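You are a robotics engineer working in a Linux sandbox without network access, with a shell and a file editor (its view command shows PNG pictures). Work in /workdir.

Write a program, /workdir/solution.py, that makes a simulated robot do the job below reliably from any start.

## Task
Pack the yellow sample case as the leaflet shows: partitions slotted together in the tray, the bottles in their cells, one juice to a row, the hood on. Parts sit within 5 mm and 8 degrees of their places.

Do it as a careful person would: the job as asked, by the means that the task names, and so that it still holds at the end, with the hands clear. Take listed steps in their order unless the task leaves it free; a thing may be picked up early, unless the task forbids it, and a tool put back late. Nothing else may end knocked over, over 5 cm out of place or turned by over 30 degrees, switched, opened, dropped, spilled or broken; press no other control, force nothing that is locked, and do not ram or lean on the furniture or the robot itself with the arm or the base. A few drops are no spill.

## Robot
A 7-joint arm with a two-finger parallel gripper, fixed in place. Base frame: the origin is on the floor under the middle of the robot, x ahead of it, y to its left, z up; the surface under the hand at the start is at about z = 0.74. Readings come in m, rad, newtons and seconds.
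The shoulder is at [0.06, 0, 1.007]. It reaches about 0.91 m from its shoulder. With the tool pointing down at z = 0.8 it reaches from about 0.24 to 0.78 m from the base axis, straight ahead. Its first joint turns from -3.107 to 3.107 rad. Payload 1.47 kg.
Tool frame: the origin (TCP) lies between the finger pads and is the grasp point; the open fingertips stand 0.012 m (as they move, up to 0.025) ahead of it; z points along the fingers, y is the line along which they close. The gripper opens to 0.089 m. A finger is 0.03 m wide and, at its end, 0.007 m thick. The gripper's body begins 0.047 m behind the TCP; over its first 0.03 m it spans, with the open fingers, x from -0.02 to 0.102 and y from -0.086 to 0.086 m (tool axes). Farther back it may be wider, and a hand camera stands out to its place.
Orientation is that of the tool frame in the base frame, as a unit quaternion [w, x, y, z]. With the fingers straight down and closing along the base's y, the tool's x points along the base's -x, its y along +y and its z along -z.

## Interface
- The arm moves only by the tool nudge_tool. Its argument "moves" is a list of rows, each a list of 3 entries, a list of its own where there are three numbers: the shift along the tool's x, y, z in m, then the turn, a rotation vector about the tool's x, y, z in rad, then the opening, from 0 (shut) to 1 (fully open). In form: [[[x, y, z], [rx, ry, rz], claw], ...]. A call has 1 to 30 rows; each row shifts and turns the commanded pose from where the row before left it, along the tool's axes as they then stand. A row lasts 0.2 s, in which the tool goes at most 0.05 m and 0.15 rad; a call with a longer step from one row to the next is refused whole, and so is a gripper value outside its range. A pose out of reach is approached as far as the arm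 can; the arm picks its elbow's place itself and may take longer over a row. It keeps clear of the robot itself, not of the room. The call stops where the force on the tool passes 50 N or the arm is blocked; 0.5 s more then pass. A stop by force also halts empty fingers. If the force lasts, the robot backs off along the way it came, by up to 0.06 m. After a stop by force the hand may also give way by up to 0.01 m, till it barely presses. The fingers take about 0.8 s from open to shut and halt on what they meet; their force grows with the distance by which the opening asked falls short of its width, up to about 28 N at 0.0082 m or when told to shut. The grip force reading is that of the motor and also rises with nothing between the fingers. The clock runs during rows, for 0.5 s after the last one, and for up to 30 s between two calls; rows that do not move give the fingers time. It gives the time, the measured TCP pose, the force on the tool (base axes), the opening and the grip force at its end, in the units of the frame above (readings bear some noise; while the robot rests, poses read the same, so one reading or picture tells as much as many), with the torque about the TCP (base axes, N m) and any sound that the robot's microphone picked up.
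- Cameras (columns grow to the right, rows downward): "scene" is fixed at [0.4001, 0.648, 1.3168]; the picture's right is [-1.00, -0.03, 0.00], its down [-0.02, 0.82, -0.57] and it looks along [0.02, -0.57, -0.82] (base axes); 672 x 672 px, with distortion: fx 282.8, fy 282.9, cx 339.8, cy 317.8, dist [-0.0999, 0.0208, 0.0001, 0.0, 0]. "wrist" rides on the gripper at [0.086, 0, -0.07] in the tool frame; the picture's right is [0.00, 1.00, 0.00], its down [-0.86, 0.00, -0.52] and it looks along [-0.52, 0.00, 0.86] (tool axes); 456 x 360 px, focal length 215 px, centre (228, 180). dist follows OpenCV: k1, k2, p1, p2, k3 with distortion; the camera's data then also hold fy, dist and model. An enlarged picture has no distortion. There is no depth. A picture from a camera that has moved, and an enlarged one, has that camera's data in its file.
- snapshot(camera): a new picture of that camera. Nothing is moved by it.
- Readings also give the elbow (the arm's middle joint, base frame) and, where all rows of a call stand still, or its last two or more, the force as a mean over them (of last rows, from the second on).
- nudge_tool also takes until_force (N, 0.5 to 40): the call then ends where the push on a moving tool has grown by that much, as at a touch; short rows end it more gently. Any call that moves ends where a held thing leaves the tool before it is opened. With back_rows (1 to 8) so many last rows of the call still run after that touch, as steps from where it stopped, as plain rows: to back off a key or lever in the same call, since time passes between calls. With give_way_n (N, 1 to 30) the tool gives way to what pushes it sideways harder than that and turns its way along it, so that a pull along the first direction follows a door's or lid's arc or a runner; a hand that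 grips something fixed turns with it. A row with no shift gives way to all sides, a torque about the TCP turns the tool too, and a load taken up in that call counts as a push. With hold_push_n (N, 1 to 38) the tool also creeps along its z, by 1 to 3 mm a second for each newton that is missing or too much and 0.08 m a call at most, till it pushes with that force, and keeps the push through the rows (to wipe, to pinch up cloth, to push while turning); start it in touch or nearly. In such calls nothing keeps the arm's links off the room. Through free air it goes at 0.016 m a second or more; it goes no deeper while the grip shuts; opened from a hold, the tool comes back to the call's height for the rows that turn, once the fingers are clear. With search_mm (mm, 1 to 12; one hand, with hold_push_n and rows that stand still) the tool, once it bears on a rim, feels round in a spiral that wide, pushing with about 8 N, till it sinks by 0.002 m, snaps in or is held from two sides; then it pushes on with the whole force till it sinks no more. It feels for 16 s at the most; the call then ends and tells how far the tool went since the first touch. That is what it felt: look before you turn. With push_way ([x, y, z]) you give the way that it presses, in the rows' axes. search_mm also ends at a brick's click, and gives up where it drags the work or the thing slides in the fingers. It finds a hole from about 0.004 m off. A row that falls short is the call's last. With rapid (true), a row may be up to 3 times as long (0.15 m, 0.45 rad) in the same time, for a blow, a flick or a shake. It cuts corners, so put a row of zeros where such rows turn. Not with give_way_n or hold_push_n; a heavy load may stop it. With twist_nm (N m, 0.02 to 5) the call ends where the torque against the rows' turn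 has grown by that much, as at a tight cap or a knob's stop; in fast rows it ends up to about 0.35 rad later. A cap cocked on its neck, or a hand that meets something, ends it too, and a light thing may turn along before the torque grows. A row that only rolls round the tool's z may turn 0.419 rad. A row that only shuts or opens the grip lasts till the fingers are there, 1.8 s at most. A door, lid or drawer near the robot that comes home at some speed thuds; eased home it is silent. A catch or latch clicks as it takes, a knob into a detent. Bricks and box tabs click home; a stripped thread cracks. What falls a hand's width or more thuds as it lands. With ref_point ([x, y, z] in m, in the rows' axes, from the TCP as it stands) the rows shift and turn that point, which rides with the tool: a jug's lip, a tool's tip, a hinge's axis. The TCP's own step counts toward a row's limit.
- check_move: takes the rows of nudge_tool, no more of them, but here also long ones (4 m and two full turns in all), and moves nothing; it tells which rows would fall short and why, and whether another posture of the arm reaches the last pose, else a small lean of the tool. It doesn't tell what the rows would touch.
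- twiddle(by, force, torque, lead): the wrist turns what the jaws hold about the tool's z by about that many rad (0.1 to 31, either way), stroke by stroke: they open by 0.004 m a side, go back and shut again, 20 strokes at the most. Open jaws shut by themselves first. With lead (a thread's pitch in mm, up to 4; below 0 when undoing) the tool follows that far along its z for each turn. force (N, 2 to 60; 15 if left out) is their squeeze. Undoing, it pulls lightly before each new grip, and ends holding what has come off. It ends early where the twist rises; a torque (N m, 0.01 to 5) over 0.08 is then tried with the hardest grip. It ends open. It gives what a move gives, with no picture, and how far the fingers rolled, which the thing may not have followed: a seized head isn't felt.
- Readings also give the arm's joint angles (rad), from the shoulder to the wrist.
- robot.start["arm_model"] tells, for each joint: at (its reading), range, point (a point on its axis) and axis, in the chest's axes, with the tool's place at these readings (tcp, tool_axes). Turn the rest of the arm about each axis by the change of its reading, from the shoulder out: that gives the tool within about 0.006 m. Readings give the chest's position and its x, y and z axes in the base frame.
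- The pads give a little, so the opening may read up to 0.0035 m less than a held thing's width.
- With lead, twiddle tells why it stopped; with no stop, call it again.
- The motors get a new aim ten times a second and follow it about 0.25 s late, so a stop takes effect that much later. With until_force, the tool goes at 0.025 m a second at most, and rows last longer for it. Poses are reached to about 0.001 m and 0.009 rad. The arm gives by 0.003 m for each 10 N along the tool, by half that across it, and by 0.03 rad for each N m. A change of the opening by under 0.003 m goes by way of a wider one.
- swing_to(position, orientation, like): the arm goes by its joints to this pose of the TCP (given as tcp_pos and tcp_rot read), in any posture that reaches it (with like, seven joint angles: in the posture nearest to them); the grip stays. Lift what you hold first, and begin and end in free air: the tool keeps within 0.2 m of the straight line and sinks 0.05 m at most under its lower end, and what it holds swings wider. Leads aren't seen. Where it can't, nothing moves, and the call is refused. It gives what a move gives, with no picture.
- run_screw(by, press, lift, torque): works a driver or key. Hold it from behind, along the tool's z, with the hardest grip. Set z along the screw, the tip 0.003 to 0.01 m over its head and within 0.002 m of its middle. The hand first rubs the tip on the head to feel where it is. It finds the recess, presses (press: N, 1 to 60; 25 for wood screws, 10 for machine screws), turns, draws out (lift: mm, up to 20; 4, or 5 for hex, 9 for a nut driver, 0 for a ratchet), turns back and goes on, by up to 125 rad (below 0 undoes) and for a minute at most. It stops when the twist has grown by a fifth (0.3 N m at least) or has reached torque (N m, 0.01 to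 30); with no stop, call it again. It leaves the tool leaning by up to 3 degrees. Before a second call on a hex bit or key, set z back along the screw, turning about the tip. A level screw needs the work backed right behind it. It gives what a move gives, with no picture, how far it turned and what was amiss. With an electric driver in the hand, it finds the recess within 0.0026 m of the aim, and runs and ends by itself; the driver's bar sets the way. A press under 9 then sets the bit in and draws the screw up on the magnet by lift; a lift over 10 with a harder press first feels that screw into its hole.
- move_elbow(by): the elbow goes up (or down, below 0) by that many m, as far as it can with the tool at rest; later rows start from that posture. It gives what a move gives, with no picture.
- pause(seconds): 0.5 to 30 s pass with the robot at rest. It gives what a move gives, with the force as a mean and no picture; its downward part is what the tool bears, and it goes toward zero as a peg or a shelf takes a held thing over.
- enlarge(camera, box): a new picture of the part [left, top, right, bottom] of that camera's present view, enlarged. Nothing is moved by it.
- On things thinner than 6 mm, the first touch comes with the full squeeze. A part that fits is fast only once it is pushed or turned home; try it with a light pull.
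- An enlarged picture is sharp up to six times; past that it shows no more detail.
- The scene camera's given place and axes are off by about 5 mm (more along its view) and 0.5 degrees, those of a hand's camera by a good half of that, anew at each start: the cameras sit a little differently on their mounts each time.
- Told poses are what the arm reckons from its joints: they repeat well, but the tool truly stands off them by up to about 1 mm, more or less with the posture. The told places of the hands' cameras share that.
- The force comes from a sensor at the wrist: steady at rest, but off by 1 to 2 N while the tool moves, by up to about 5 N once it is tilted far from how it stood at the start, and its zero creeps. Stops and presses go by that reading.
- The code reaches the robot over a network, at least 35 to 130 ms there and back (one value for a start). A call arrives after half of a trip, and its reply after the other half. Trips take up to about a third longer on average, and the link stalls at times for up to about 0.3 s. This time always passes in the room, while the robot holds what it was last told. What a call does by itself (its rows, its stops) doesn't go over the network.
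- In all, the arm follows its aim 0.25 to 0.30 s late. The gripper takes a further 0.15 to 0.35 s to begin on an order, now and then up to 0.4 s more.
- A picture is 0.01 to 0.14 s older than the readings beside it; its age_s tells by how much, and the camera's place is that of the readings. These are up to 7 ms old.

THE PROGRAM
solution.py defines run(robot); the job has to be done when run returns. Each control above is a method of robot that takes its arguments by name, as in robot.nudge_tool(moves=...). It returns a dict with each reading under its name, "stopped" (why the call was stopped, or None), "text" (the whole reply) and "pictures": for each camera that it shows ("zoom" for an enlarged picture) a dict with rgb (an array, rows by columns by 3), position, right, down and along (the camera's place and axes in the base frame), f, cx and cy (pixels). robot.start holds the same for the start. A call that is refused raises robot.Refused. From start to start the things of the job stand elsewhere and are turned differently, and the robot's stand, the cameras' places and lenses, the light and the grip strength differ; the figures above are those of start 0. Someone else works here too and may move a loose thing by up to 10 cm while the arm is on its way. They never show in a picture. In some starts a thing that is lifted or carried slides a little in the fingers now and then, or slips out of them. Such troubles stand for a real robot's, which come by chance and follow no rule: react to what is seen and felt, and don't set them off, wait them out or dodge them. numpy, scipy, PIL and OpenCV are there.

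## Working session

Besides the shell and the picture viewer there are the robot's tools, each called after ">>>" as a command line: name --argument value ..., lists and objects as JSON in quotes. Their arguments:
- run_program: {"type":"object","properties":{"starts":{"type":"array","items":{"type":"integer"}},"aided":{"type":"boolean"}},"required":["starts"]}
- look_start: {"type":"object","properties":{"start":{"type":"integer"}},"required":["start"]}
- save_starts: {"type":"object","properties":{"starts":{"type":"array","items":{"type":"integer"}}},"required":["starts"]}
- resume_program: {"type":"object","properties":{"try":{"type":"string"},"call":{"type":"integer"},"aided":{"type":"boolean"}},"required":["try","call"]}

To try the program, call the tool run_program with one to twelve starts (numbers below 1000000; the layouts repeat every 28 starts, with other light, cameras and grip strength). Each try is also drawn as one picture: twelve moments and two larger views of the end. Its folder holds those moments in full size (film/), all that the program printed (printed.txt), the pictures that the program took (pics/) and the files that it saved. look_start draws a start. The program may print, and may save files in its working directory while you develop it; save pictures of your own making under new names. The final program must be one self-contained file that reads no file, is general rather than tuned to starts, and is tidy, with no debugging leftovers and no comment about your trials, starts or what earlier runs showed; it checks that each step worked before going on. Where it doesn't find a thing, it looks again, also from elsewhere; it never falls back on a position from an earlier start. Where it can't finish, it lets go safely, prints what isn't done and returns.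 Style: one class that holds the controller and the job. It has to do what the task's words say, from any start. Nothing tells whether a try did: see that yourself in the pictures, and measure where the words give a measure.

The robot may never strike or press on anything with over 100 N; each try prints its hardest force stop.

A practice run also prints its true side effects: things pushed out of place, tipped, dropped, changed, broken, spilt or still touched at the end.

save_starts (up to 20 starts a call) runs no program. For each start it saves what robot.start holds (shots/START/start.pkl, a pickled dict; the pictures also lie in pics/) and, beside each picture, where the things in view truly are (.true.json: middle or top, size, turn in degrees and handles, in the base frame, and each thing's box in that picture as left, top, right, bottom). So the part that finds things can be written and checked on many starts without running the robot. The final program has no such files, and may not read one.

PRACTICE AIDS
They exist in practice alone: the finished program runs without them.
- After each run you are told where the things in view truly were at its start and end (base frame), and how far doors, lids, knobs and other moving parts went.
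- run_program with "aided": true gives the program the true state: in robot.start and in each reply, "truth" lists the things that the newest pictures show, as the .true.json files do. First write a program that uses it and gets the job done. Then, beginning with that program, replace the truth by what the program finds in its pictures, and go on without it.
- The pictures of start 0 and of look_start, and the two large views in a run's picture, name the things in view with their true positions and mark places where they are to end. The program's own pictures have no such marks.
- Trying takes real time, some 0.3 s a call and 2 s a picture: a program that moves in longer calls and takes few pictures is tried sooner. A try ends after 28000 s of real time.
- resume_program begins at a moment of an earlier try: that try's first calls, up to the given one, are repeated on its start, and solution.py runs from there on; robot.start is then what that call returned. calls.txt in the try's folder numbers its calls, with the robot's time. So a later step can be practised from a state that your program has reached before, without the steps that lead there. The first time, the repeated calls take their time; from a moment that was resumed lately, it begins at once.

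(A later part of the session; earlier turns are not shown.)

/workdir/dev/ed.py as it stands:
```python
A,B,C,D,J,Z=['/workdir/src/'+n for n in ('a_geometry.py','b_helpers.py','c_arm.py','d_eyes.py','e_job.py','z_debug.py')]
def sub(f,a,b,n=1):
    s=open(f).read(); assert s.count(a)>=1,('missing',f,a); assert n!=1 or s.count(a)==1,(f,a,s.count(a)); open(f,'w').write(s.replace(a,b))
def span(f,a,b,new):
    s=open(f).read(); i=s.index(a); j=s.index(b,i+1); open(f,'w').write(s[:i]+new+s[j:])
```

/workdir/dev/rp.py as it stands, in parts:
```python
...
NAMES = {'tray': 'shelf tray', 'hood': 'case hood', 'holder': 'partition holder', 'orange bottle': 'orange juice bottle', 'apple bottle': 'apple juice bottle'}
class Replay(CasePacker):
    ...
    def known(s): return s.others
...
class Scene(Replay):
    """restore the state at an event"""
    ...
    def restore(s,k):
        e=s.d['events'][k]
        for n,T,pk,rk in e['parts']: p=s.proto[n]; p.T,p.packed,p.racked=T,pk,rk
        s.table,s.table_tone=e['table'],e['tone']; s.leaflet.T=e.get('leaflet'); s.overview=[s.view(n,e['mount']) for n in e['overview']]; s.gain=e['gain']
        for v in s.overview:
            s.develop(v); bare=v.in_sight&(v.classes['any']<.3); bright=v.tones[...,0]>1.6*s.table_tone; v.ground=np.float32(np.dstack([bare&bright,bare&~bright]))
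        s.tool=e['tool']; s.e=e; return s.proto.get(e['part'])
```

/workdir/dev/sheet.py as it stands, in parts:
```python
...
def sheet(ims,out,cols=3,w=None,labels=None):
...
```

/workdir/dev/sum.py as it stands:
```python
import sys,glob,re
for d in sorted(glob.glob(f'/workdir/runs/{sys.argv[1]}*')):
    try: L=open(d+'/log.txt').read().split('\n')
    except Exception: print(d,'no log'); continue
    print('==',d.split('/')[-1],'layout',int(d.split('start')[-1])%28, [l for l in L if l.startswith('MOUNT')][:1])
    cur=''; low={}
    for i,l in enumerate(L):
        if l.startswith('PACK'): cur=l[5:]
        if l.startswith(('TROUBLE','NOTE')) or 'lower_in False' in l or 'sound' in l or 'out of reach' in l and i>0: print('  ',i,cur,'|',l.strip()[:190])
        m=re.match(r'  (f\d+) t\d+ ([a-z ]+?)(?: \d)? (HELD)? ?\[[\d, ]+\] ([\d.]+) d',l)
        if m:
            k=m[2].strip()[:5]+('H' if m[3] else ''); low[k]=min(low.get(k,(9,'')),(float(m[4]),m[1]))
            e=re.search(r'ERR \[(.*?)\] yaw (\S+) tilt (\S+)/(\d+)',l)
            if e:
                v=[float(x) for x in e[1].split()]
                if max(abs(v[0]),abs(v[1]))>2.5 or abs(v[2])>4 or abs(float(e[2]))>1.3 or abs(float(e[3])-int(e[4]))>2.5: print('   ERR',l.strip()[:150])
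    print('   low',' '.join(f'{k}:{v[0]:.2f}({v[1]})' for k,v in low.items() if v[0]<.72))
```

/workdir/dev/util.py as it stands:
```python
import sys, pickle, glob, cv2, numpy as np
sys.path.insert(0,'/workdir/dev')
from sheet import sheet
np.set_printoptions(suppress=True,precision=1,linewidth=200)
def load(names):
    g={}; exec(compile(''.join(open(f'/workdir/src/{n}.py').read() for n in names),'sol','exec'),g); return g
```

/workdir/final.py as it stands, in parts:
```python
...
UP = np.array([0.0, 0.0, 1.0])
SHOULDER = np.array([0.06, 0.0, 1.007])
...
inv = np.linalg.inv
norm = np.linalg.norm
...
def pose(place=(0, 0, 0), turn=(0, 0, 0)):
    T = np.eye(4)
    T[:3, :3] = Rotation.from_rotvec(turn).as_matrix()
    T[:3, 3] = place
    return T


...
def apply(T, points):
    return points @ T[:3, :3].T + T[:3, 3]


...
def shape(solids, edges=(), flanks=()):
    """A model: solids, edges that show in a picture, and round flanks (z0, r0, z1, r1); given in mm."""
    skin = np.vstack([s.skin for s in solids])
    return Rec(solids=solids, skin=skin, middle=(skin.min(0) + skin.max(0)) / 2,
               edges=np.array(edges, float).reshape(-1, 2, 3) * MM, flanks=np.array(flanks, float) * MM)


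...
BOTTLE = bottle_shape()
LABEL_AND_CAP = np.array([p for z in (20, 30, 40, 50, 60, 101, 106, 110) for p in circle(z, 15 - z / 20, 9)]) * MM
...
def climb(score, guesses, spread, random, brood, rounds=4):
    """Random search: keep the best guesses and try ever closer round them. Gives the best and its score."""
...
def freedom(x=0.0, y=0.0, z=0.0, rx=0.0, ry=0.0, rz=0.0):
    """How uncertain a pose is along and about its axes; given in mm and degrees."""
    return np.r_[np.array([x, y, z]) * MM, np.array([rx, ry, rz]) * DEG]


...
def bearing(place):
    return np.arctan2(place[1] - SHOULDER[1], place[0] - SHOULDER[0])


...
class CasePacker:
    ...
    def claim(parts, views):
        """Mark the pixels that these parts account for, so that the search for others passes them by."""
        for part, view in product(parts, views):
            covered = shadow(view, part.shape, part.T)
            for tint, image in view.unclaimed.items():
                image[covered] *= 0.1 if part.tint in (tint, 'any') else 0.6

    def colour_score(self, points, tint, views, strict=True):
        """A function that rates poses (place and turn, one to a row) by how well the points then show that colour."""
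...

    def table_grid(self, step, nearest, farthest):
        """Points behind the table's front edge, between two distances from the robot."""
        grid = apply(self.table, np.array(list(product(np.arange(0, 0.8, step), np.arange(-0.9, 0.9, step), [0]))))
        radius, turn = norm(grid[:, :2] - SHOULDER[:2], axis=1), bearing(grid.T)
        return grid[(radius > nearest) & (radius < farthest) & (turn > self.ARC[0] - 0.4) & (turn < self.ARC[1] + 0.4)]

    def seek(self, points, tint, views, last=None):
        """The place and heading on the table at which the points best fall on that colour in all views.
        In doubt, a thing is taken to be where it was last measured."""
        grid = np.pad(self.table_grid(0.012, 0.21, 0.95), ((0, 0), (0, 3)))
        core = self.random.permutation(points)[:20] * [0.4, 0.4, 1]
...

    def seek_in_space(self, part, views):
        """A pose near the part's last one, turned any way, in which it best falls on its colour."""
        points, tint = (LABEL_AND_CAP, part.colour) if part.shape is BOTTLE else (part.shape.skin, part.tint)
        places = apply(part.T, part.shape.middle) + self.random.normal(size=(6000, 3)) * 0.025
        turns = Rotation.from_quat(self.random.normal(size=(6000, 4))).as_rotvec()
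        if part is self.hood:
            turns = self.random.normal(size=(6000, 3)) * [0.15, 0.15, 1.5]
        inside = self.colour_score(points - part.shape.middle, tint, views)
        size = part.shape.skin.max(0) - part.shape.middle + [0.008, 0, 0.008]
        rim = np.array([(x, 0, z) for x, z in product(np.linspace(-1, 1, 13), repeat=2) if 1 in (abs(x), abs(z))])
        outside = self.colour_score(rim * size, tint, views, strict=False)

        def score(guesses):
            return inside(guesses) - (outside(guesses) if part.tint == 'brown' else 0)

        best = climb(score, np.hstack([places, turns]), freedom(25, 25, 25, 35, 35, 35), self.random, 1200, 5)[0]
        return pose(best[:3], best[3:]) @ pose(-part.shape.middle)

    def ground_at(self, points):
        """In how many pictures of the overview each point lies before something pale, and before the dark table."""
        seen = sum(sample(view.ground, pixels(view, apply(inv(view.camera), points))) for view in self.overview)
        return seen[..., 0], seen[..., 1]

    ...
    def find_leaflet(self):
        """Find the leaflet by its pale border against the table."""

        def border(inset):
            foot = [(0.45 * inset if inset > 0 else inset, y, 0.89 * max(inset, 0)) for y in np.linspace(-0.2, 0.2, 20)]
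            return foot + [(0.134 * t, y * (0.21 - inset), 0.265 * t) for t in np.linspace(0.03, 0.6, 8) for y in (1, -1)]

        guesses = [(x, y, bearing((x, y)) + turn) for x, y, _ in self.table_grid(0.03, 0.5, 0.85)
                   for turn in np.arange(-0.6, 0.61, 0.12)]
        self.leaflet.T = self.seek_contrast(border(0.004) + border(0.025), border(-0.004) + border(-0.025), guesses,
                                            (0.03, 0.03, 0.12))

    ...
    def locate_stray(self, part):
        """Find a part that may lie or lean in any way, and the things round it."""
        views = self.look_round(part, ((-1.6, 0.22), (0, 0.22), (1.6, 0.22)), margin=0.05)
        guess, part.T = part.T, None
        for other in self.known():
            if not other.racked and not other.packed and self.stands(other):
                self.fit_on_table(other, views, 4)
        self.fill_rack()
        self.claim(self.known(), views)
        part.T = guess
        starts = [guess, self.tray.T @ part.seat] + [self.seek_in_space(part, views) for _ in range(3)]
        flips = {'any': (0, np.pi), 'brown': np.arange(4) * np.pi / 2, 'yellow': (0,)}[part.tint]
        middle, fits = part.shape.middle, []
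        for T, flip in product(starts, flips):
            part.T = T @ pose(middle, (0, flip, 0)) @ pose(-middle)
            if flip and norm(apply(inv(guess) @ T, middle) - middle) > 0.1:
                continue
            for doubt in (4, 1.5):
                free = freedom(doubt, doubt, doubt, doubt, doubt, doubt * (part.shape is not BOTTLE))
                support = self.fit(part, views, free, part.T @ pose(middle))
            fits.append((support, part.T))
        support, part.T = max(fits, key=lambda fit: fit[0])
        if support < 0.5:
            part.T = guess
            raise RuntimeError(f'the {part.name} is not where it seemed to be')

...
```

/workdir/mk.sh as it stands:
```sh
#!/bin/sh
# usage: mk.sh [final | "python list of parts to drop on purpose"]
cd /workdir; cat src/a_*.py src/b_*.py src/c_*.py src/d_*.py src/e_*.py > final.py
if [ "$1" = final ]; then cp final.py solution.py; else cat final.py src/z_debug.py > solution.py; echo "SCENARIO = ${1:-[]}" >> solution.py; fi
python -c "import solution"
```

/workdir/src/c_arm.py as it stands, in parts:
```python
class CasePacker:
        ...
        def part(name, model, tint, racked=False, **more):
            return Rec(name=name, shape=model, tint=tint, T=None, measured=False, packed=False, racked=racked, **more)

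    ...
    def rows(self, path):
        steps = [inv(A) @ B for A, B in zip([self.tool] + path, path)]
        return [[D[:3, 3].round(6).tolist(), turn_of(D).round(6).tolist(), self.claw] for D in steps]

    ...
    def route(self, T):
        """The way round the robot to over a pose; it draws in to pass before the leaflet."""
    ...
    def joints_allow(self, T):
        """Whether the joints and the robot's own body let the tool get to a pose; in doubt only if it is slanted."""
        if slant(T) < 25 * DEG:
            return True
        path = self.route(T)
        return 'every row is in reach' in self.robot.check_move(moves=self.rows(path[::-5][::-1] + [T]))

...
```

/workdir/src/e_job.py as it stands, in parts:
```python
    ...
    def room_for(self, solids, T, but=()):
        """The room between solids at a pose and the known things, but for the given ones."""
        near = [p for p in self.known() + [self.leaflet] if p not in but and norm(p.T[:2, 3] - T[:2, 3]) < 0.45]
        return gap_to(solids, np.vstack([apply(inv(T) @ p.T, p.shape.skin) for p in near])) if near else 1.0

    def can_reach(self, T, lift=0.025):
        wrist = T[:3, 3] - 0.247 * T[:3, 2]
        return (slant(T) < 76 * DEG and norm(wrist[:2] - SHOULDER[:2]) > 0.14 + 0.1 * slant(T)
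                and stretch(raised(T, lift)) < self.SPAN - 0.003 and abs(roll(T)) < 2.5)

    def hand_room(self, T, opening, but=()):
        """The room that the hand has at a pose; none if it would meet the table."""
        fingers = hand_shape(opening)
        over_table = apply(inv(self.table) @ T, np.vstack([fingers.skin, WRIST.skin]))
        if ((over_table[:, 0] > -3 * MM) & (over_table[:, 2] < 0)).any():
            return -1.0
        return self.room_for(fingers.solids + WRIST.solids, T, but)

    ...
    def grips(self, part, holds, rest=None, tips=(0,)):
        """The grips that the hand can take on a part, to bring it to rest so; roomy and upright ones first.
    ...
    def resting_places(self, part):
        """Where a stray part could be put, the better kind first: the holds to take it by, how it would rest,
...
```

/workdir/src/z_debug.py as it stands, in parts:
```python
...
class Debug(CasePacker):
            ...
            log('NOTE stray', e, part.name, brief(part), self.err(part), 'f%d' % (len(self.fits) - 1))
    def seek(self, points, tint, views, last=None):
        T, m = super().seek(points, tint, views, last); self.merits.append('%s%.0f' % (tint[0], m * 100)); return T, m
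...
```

```bash
cd /workdir && sed -n '36,38p' runs/029_start116/log.txt | cut -c1-250; python dev/sum.py 029_start121 | sed -n '28,60p' | cut -c1-170; grep SURVEY runs/029_start117/log.txt runs/029_start121/log.txt | cut -c1-170 | head -20; cd dev; export OMP_NUM_THREADS=1; python - <<'E'
from rp import *
ims=[]
for run,k in (('029_start117',5),('029_start121',1)):
    r=Scene(run); r.restore(k); ov=r.e['overview']
    tr=[t for t in r.d['pics'][ov[-1]]['truth'] if 'partition' in t['name']]
    V=sorted(r.overview,key=lambda v:-bearing(v.tool[:3,3]))[:3]
    ims+=[v.rgb.astype('u1') for v in V]
sheet(ims,'/tmp/s.png',3,w=560)
E
```

```text
NOTE stray e6 long partition [60, 451, 742] t90 h135 ERR [ 0.1 -0.8 -0.2] yaw 0.0 tilt 89.7/90 f12
   t266 ["can: row 16 (row 16: the arm would meet the robot's body; short by 0.005 m and 0.07 rad)"] [  23.4  412.7 1009.7] [-0.6 -0.1  0.2]
TROUBLE t266 the arm fell short of a pose ['fetch', 'take', 'go', 'travel', 'follow']
   67 long partition t364 | NOTE stray e18 long partition [346, 285, 742] t90 h-123 ERR [-0.  -0.9 -0.1] yaw 0.0 tilt 89.6/90 f17
   68 long partition t364 | NOTE ease e19 long partition t537
   69 long partition t364 | NOTE drag long partition [11.5 27.7  0. ] slant 1
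   72 long partition t364 | NOTE stray e20 long partition [356, 305, 742] t90 h-123 ERR [-0.5 -0.8  0.8] yaw 0.0 tilt 89.7/90 f18
   73 long partition t364 | NOTE ease e21 long partition t580
   76 long partition t364 | TROUBLE t602 the apple bottle 1 slipped out of the fingers ['fetch', 'ease', 'ease', 'move_bottle_from', 'lift', 'line', 'follow', 'send']
   81 long partition t626 | NOTE stray e23 long partition [356, 305, 742] t90 h-123 ERR [-0.6 -1.   1. ] yaw 0.0 tilt 89.7/90 f20
   82 long partition t626 | NOTE ease e24 long partition t651
   85 long partition t626 | NOTE set_down apple bottle 2 [538.4  57.4 740. ] tilt 0 slant 0
   88 long partition t626 | NOTE stray e25 long partition [356, 305, 742] t90 h-123 ERR [-0.7 -1.   0.9] yaw 0.0 tilt 89.9/90 f22
   89 long partition t626 | NOTE ease e26 long partition t703
   90 long partition t626 | NOTE drag long partition [-27.7  11.5   0. ] slant 0
   93 long partition t626 | NOTE stray e27 long partition [338, 313, 742] t90 h-123 ERR [ 0.2 -0.7  0.5] yaw 0.0 tilt 89.9/90 f23
   94 long partition t626 | NOTE ease e28 long partition t746
   97 long partition t626 | NOTE set_down apple bottle 3 [486.9 453.1 740. ] tilt 0 slant 0
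   100 long partition t626 | NOTE stray e29 long partition [338, 313, 742] t90 h-123 ERR [ 0.1 -0.8  0.6] yaw 0.0 tilt 89.7/90 f25
   101 long partition t626 | NOTE ease e30 long partition t801
   102 long partition t626 | NOTE drag long partition [-23.   55.4   0. ] slant 0
   105 long partition t626 | NOTE stray e31 long partition [326, 353, 741] t90 h-125 ERR [-0.  -0.4  0.3] yaw 0.0 tilt 89.9/90 f26
   106 long partition t626 | NOTE ease e32 long partition t847
   109 long partition t626 | NOTE set_down apple bottle 3 [486.9 453.1 740. ] tilt 0 slant 0
   112 long partition t626 | NOTE stray e33 long partition [326, 353, 742] t89 h-125 ERR [ 0.3 -0.8  0.3] yaw 0.0 tilt 89.5/90 f28
   113 long partition t626 | NOTE ease e34 long partition t898
   116 long partition t626 | NOTE set_down apple bottle 3 [486.9 453.1 740. ] tilt 0 slant 0
   118 long partition t626 | TROUBLE t929 the long partition cannot be taken ['fetch']
   123 long partition t954 | NOTE stray e36 long partition [326, 353, 742] t90 h55 ERR [0.1 1.  0.6] yaw 0.0 tilt 90.0/90 f30
   124 long partition t954 | NOTE ease e37 long partition t976
   127 long partition t954 | NOTE set_down apple bottle 3 [453.7 485.8 740. ] tilt 0 slant 0
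   130 long partition t954 | NOTE stray e38 long partition [326, 353, 742] t90 h55 ERR [-0.2  0.5  0.5] yaw 0.0 tilt 90.0/90 f32
   131 long partition t954 | NOTE ease e39 long partition t1028
   132 long partition t954 | NOTE drag long partition [ 0. 30.  0.] slant 0
   135 long partition t954 | NOTE stray e40 long partition [328, 375, 742] t89 h-125 ERR [-0.4 -1.3  0.8] yaw 0.0 tilt 89.2/90 f33
   136 long partition t954 | NOTE ease e41 long partition t1072
runs/029_start117/log.txt:SURVEY e0 [0, 1, 2, 3, 4, 5] y94 y90 b77 g66 g2 g57 g2 g55 g0 o93 o50 o88 o50 o83 o50 table 351 45.3
runs/029_start117/log.txt:SURVEY e1 [12, 13, 14, 15, 16, 17] y94 y91 b86 g66 g18 g59 g2 g55 g12 o92 o50 o84 o50 o84 o50 b5 b41 table 350 45.1
runs/029_start117/log.txt:SURVEY e3 [21, 22, 23, 24, 25, 26] y96 y87 b76 g67 g1 g54 g1 g52 g0 o94 o46 o87 o45 o83 o46 b4 b47 table 349 45.2
runs/029_start117/log.txt:SURVEY e5 [41, 42, 43, 44, 45, 46] y96 y83 b83 g66 g11 g55 g10 g53 g0 o93 o50 o93 o10 o82 o50 b10 b41 table 350 45.3
runs/029_start117/log.txt:SURVEY e7 [50, 51, 52, 53, 54, 55] y96 y85 b73 g69 g2 g53 g2 g53 g2 o93 o43 o91 o47 o81 o43 b10 b29 table 349 45.3
runs/029_start117/log.txt:SURVEY e9 [59, 60, 61, 62, 63, 64] y96 y83 b75 g66 g2 g56 g9 g52 g0 o94 o49 o91 o48 o82 o48 b10 b54 table 350 45.3
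runs/029_start117/log.txt:SURVEY e12 [68, 69, 70, 71, 72, 73] y93 y81 b86 g64 g9 g57 g2 g54 g3 o91 o50 o91 o50 o83 o50 b10 b34 table 350 45.2
runs/029_start117/log.txt:SURVEY e14 [77, 78, 79, 80, 81, 82] y97 y85 b83 g66 g16 g55 g4 g51 g0 o91 o45 o90 o45 o79 o45 b10 b34 table 350 45.3
runs/029_start117/log.txt:SURVEY e16 [86, 87, 88, 89, 90, 91] y94 y85 b80 g66 g2 g56 g2 g54 g0 o90 o47 o88 o46 o78 o46 b10 b30 table 349 45.3
runs/029_start117/log.txt:SURVEY e18 [95, 96, 97, 98, 99, 100] y96 y86 b82 g65 g18 g55 g1 g52 g0 o94 o50 o91 o50 o82 o50 b10 b52 table 350 45.2
runs/029_start117/log.txt:SURVEY e21 [104, 105, 106, 107, 108, 109] y95 y84 b87 g67 g8 g53 g1 g52 g0 o94 o50 o93 o48 o82 o49 b82 b72 table 349 45.3
runs/029_start117/log.txt:SURVEY e25 [127, 128, 129, 130, 131, 132] y95 y74 b85 g65 g19 g58 g10 g55 g10 o92 o49 o91 o49 o82 o49 b77 b75 table 350 45.3
runs/029_start121/log.txt:SURVEY e0 [0, 1, 2, 3, 4, 5] y89 y90 b72 g59 g29 g57 g29 g55 g0 o94 o60 o92 o60 o90 o32 table 352 45.3
runs/029_start121/log.txt:SURVEY e1 [12, 13, 14, 15, 16, 17] y96 y89 b84 g62 g8 g53 g28 g46 g0 o89 o75 o87 o75 o71 o75 b1 b18 table 350 45.3
runs/029_start121/log.txt:SURVEY e3 [21, 22, 23, 24, 25, 26] y91 y93 b77 g61 g29 g60 g27 g53 g29 o89 o75 o86 o75 o73 o75 b2 b13 table 350 45.3
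runs/029_start121/log.txt:SURVEY e5 [30, 31, 32, 33, 34, 35] y95 y90 b79 g62 g28 g59 g28 g52 g0 o91 o75 o88 o74 o76 o75 b1 b17 table 350 45.4
runs/029_start121/log.txt:SURVEY e7 [39, 40, 41, 42, 43, 44] y92 y95 b77 g61 g28 g58 g27 g52 g28 o92 o75 o89 o75 o79 o75 b2 b19 table 350 45.2
runs/029_start121/log.txt:SURVEY e9 [45, 46, 47, 48, 49, 50] y94 y93 b77 g60 g29 g57 g28 g53 g0 o94 o62 o91 o32 o90 o32 b3 b18 table 350 45.3
runs/029_start121/log.txt:SURVEY e11 [54, 55, 56, 57, 58, 59] y95 y87 b71 g62 g30 g55 g30 g55 g0 o92 o57 o88 o31 o87 o31 b3 b29 table 350 45.2
runs/029_start121/log.txt:SURVEY e22 [76, 77, 78, 79, 80, 81] y92 y94 b76 g62 g28 g56 g0 g54 g28 o90 o72 o90 o72 o80 o72 b55 b58 table 350 45.3
```

View /tmp/s.png

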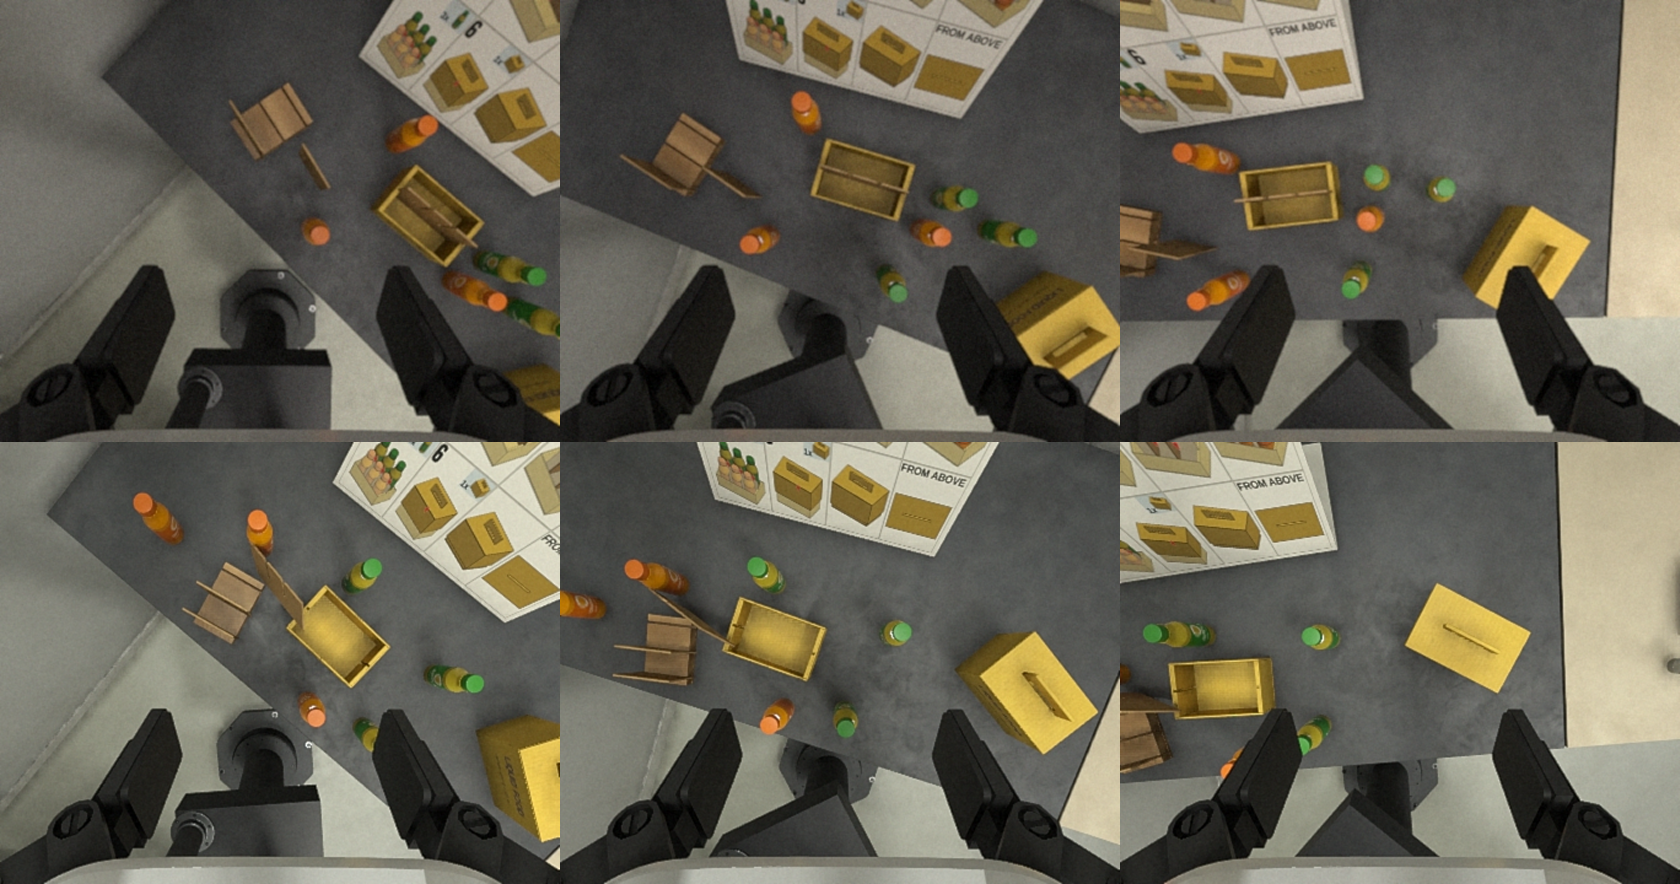

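```bash
cd /workdir/dev; export OMP_NUM_THREADS=1; cat > t6.py <<'E'
from rp import *
r=Scene(sys.argv[1]); p=r.restore(int(sys.argv[2])); r.joints_allow=lambda T:True
for holds,rest,spots,later in r.resting_places(p):
    G=list(r.grips(p,holds,rest)); print('grips',len(G),'spots',len(spots))
    if not G: continue
    h=G[0].hold; out=[]
    for s in sorted(spots,key=lambda s:apply(inv(r.table),s[:3,3])[1]):
        T=s@rest; t1,t2=T@h.T,T@later.T
        out.append('%d,%d:%s%s%s%s%s'%(s[0,3]*1e3,s[1,3]*1e3,'r'*(not r.can_reach(t1)),'R'*(not r.can_reach(t2)),'p'*(not r.room_for(p.shape.solids,T,[p])>.02),'h'*(not r.hand_room(t1,.088,[p])>.006),'H'*(not r.hand_room(t2,.088,[p])>.006)))
    print(' '.join(out))
E
python t6.py 029_start121 15; grep -c "" ../runs/029_start121/calls.txt; grep -n check_move ../runs/029_start121/calls.txt | head -30 | cut -c1-100
```

```text
grips 8 spots 44
453,58:R 439,72:R 425,86:R 411,100:R 397,114:R 382,128:R 368,142:R 354,156:R 340,170:R 326,184:R 311,198:R 297,213:R 283,227:R 269,241:Rp 255,255:Rp 240,269:Rp 226,283:Rph 212,297:Rph 198,311:Rph 184,325:Rph 169,339:Rph 155,353:Rph 141,367:Rph 127,382:Rph 113,396:Rph 98,410:ph 84,424:ph 70,438:ph 56,452:ph 42,466:ph 27,480:ph 13,494:ph 0,508:Rph -14,522:Rph -28,536:rRph -43,551:rRph -57,565:rRph -71,579:rRph -85,593:rRph -99,607:rRph -114,621:rRph -128,635:rRph -142,649:rRh -156,663:rR
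grips 0 spots 44
1035
270:270 413.0 s check_move
```

```bash
cd /workdir && cat dev/t3.py && PYTHONPATH=dev python - <<'E'
from ed import *
# reach check from the approach pose
sub(C,'''        path = self.route(T)
        return 'every row is in reach' in self.robot.check_move(moves=self.rows(path[::-5][::-1] + [T]))''',
'''        path = self.route(T @ pose((0, 0, -0.06)))[::-4][::-1] + [T @ pose((0, 0, -0.06)), T]
        return 'every row is in reach' in self.robot.check_move(moves=self.rows(path))''')
# search in space
span(D,'    def table_grid(','    def seek(self','''    def table_grid(self, step, nearest, farthest):
        """Points between the table's front edge and the leaflet, and between two distances from the robot."""
        grid = apply(self.table, np.array(list(product(np.arange(0, 0.8, step), np.arange(-0.9, 0.9, step), [0]))))
        if self.leaflet.T is not None:
            x, y, _ = apply(inv(self.leaflet.T), grid).T
            grid = grid[(x < 0) | (abs(y) > 0.21)]
        radius, turn = norm(grid[:, :2] - SHOULDER[:2], axis=1), bearing(grid.T)
        return grid[(radius > nearest) & (radius < farthest) & (turn > self.ARC[0] - 0.4) & (turn < self.ARC[1] + 0.4)]

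''')
sub(D,'''        guesses = [(x, y, bearing((x, y)) + turn) for''','''        self.leaflet.T = None
        guesses = [(x, y, bearing((x, y)) + turn) for''')
span(D,'    def seek_in_space(','    def ground_at(','''    def seek_in_space(self, part, views, places):
        """A pose near one of the places, turned any way, in which the part best falls on its colour; with its merit."""
        points, tint = (LABEL_AND_CAP, part.colour) if part.shape is BOTTLE else (part.shape.skin, part.tint)
        places = self.random.choice(places, 6000) + self.random.normal(size=(6000, 3)) * 0.025
        turns = Rotation.from_quat(self.random.normal(size=(6000, 4))).as_rotvec()
        if part is self.hood:
            turns = self.random.normal(size=(6000, 3)) * [0.15, 0.15, 1.5]
        inside = self.colour_score(points - part.shape.middle, tint, views)
        size = part.shape.skin.max(0) - part.shape.middle + [0.008, 0, 0.008]
        rim = np.array([(x, 0, z) for x, z in product(np.linspace(-1, 1, 13), repeat=2) if 1 in (abs(x), abs(z))])
        outside = self.colour_score(rim * size, tint, views, strict=False)

        def score(guesses):
            return inside(guesses) - (outside(guesses) if part.tint == 'brown' else 0)

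        best = climb(score, np.hstack([places, turns]), freedom(25, 25, 25, 35, 35, 35), self.random, 1200, 5)[0]
        return pose(best[:3], best[3:]) @ pose(-part.shape.middle), inside(best[None])[0]

    def densest(self, tint, views):
        """The place over the table round which all views show the most of a colour."""
        grid = np.vstack([self.table_grid(0.008, 0.21, 0.9) + height * UP for height in np.arange(0.002, 0.13, 0.012)])
        merit = self.colour_score(np.zeros((1, 3)), tint, views)
        merit = np.concatenate([merit(np.pad(some, ((0, 0), (0, 3)))) for some in np.array_split(grid, 20)])
        best = grid[np.argsort(-merit)[:60]]
        near = norm(best[:, None] - best, axis=2) < 0.05
        return best[near[near.sum(1).argmax()]].mean(0)

''')
sub(D,'''[self.seek_in_space(part, views) for _ in range(3)]
        flips''','''[self.seek_in_space(part, views, [apply(guess, part.shape.middle)])[0] for _ in range(3)]
        flips''')
E
./mk.sh; cd dev; export OMP_NUM_THREADS=1; cat > t7.py <<'E'
from rp import *
for d in sorted(glob.glob('/workdir/runs/02[0389]*'))+sorted(glob.glob('/workdir/runs/019*')):
    try: r=Scene(d.split('/')[-1])
    except Exception: continue
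    seen=[]
    for k,e in enumerate(r.d['events']):
        if e['kind']!='survey' or k==0: continue
        r.restore(k); V=r.overview; r.held=None
        nxt=next((p for p in r.steps if not p.packed),None)
        if nxt is None or nxt.racked or nxt is r.hood or r.tray.T is None: continue
        name=NAMES.get(nxt.name.rstrip(' 123'),nxt.name.rstrip(' 123'))
        tr=[t for v in V for t in v.truth if t['name']==name]
        others=[apply(p.T,p.shape.middle) for p in r.known() if p is not nxt and p.shape is nxt.shape]
        tr=[t for t in tr if all(norm(t['centre']-o)>.015 for o in others)]
        if not tr: continue
        c=np.array(tr[0]['centre'])
        if sum(norm(c-s)<.005 for s in seen)>1: continue
        seen.append(c)
        if r.leaflet.T is None: r.find_leaflet()
        old=nxt.T; nxt.T=None; r.claim(r.known(),V)
        t=time.time(); m=r.densest(getattr(nxt,'colour','brown'),V); t1=time.time(); T,mer=r.seek_in_space(nxt,V,[m])
        print(d[-12:],k,nxt.name[:8],(c*1e3).round(),tr[0]['tilt'],'old',None if old is None else '%.0f'%(norm(apply(old,nxt.shape.middle)-c)*1e3),'blob %.0f'%(norm(m-c)*1e3),'space %.0f m%.2f'%(norm(apply(T,nxt.shape.middle)-c)*1e3,mer),'%.1f %.1f'%(t1-t,time.time()-t1))
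E
python t7.py
```

```text
# replay locate_stray offline: python t3.py RUN e2 e4 ...
from rp import *
np.set_printoptions(precision=1,suppress=True,linewidth=200)
class S(Scene):
    def look_round(s,part,stations,margin=0): return s.V
ims=[];L=[]
for run in sys.argv[1].split(','):
  for d in sorted(glob.glob(f'/workdir/runs/{run}*')):
    r=S(d.split('/')[-1])
    ks=[int(a) for a in sys.argv[2:]] or [k for k,e in enumerate(r.d['events']) if e['kind']=='stray'][:5]
    for k in ks:
        p=r.restore(k); e=r.e
        try: r.V=[r.view(e['pic']+i) for i in range(3)]
        except IndexError: continue
        t=time.time()
        try: r.locate_stray(p); ok='ok'
        except RuntimeError: ok='FAIL'
        c=[x for x in r.V[-1].truth if x['name']==NAMES.get(p.name.rstrip(' 123'),p.name.rstrip(' 123'))]; mid=apply(p.T,p.shape.middle); x=min(c,key=lambda x:norm(x['centre']-mid)) if c else None
        print(d[-12:],k,p.name,ok,'%.1fs'%(time.time()-t),x and ((mid-x['centre'])*1e3,round(tilt(p.T)/DEG),x['tilt']), '%.2f'%r.fit(p,r.V,freedom(.1,.1,.1)))
        ims.append(r.draw(r.V[1],[p])); L.append(d[-3:]+' e%d'%k)
sheet(ims[:16],'/tmp/s.png',4,w=450,labels=L)
020_start114 2 long par [299. 530. 782.] 78 old 14 blob 55 space 3 m0.54 0.1 0.2
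020_start114 4 long par [533.  64. 741.] 90 old 6 blob 27 space 5 m0.68 0.1 0.3
020_start114 8 short pa [ 29. 637. 786.] 6 old 7 blob 19 space 5 m0.49 0.1 0.3
020_start116 1 long par [331. 574. 776.] 72 old 15 blob 37 space 2 m0.75 0.1 0.3
020_start116 3 long par [331. 574. 776.] 72 old 16 blob 25 space 3 m0.75 0.1 0.3
020_start117 1 long par [238. 619. 779.] 16 old 9 blob 25 space 8 m0.58 0.1 0.3
020_start117 3 short pa [150. 571. 786.] 90 old 6 blob 5 space 5 m0.47 0.1 0.3
020_start117 16 short pa [198. 593. 741.] 90 old 3 blob 22 space 7 m0.77 0.1 0.3
020_start117 20 short pa [ 25. 482. 741.] 90 old 39 blob 37 space 12 m0.72 0.1 0.3
020_start117 22 short pa [ 25. 482. 741.] 90 old 39 blob 32 space 13 m0.58 0.1 0.3
023_start115 1 orange b [614. 173. 796.] 0 old 4 blob 9 space 18 m0.83 0.1 0.1
023_start115 2 orange b [398. 291. 761.] 90 old 1 blob 9 space 3 m0.86 0.1 0.1
023_start115 4 orange b [399. 293. 761.] 90 old 2 blob 8 space 3 m0.84 0.1 0.2
023_start115 6 orange b [682. 338. 796.] 0 old 4 blob 9 space 8 m0.88 0.1 0.1
023_start115 11 orange b [ 684. -176.  761.] 90 old 4 blob 11 space 6 m0.68 0.1 0.2
023_start115 14 orange b [574. 127. 761.] 90 old 5 blob 21 space 5 m0.71 0.1 0.1
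023_start115 19 orange b [648. 317. 796.] 0 old 4 blob 4 space 5 m0.87 0.1 0.1
023_start115 20 orange b [648. 316. 796.] 0 old 4 blob 17 space 10 m0.81 0.1 0.1
023_start119 1 orange b [188. 547. 761.] 90 old 5 blob 17 space 7 m0.66 0.1 0.1
023_start119 4 orange b [250. 477. 761.] 90 old 3 blob 9 space 4 m0.75 0.1 0.1
023_start119 7 orange b [272. 680. 787.] 57 old 27 blob 25 space 11 m0.75 0.1 0.1
023_start119 10 apple bo [338. 531. 796.] 0 old 3 blob 26 space 6 m0.61 0.1 0.1
023_start119 14 apple bo [341. 540. 761.] 90 old 6 blob 6 space 7 m0.78 0.1 0.1
023_start119 18 apple bo [148. 445. 761.] 90 old 7 blob 16 space 9 m0.63 0.1 0.1
023_start119 20 apple bo [148. 445. 761.] 90 old 6 blob 16 space 4 m0.67 0.1 0.1
023_start120 1 orange b [613. 286. 761.] 90 old 7 blob 20 space 7 m0.62 0.1 0.1
023_start120 4 orange b [613. 286. 761.] 90 old 7 blob 24 space 14 m0.60 0.1 0.1
028_start118 1 orange b [543. 317. 796.] 0 old 6 blob 23 space 14 m0.56 0.1 0.1
028_start118 2 orange b [629. 204. 761.] 90 old 6 blob 22 space 7 m0.44 0.1 0.1
028_start118 7 orange b [447. 300. 761.] 90 old 16 blob 13 space 16 m0.43 0.1 0.1
028_start118 13 orange b [597. 414. 796.] 0 old 6 blob 24 space 19 m0.69 0.1 0.1
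028_start119 1 orange b [181. 551. 761.] 90 old 19 blob 13 space 19 m0.64 0.1 0.1
028_start120 1 orange b [527. 250. 879.] 0 old 86 blob 29 space 12 m0.55 0.1 0.1
028_start120 3 orange b [341. 457. 796.] 0 old 2 blob 16 space 7 m0.88 0.1 0.1
029_start114 2 long par [298. 520. 793.] 64 old 15 blob 65 space 3 m0.18 0.1 0.3
029_start114 4 long par [255. 479. 791.] 90 old 13 blob 56 space 9 m0.65 0.1 0.3
029_start114 6 short pa [189. 428. 741.] 90 old 42 blob 52 space 10 m0.49 0.1 0.3
029_start114 10 short pa [156. 650. 762.] 90 old 18 blob 16 space 3 m0.58 0.1 0.3
029_start116 1 long par [353. 478. 799.] 37 old 19 blob 38 space 3 m0.49 0.1 0.3
029_start116 3 long par [265. 533. 769.] 112 old 15 blob 39 space 5 m0.71 0.1 0.3
029_start116 7 long par [ 60. 451. 741.] 90 old 2 blob 45 space 10 m0.67 0.1 0.3
029_start116 9 long par [ 60. 451. 741.] 90 old 5 blob 41 space 11 m0.67 0.1 0.3
029_start117 1 long par [240. 632. 778.] 17 old 9 blob 21 space 4 m0.60 0.1 0.3
029_start117 3 long par [244. 638. 779.] 12 old 6 blob 33 space 11 m0.55 0.1 0.3
029_start117 5 short pa [113. 599. 786.] 90 old 249 blob 11 space 10 m0.65 0.1 0.3
029_start117 7 short pa [113. 599. 786.] 90 old 265 blob 8 space 9 m0.48 0.1 0.3
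029_start117 21 short pa [186. 642. 741.] 90 old 1 blob 25 space 5 m0.87 0.1 0.3
029_start117 25 short pa [182. 603. 741.] 90 old 1 blob 19 space 8 m0.76 0.1 0.3
029_start121 1 long par [103. 635. 806.] 27 old 286 blob 29 space 5 m0.58 0.1 0.3
029_start121 3 long par [103. 635. 806.] 27 old 83 blob 27 space 8 m0.56 0.1 0.3
029_start121 22 long par [355. 305. 741.] 90 old 40 blob 49 space 22 m0.51 0.1 0.3
029_start121 35 long par [326. 353. 741.] 90 old 6 blob 25 space 5 m0.69 0.1 0.3
029_start121 48 long par [327. 375. 741.] 90 old 6 blob 50 space 8 m0.58 0.1 0.3
029_start121 61 long par [327. 375. 741.] 90 old 7 blob 33 space 4 m0.66 0.1 0.3
019_start103 1 orange b [266. 622. 796.] 0 old 5 blob 28 space 4 m0.95 0.1 0.1
019_start103 2 apple bo [276. 425. 796.] 0 old 3 blob 26 space 11 m0.65 0.1 0.1
019_start110 1 orange b [275. 618. 796.] 0 old 1 blob 29 space 15 m0.85 0.1 0.1
019_start113 2 orange b [334. 489. 799.] 0 old 4 blob 33 space 10 m0.26 0.1 0.1
```

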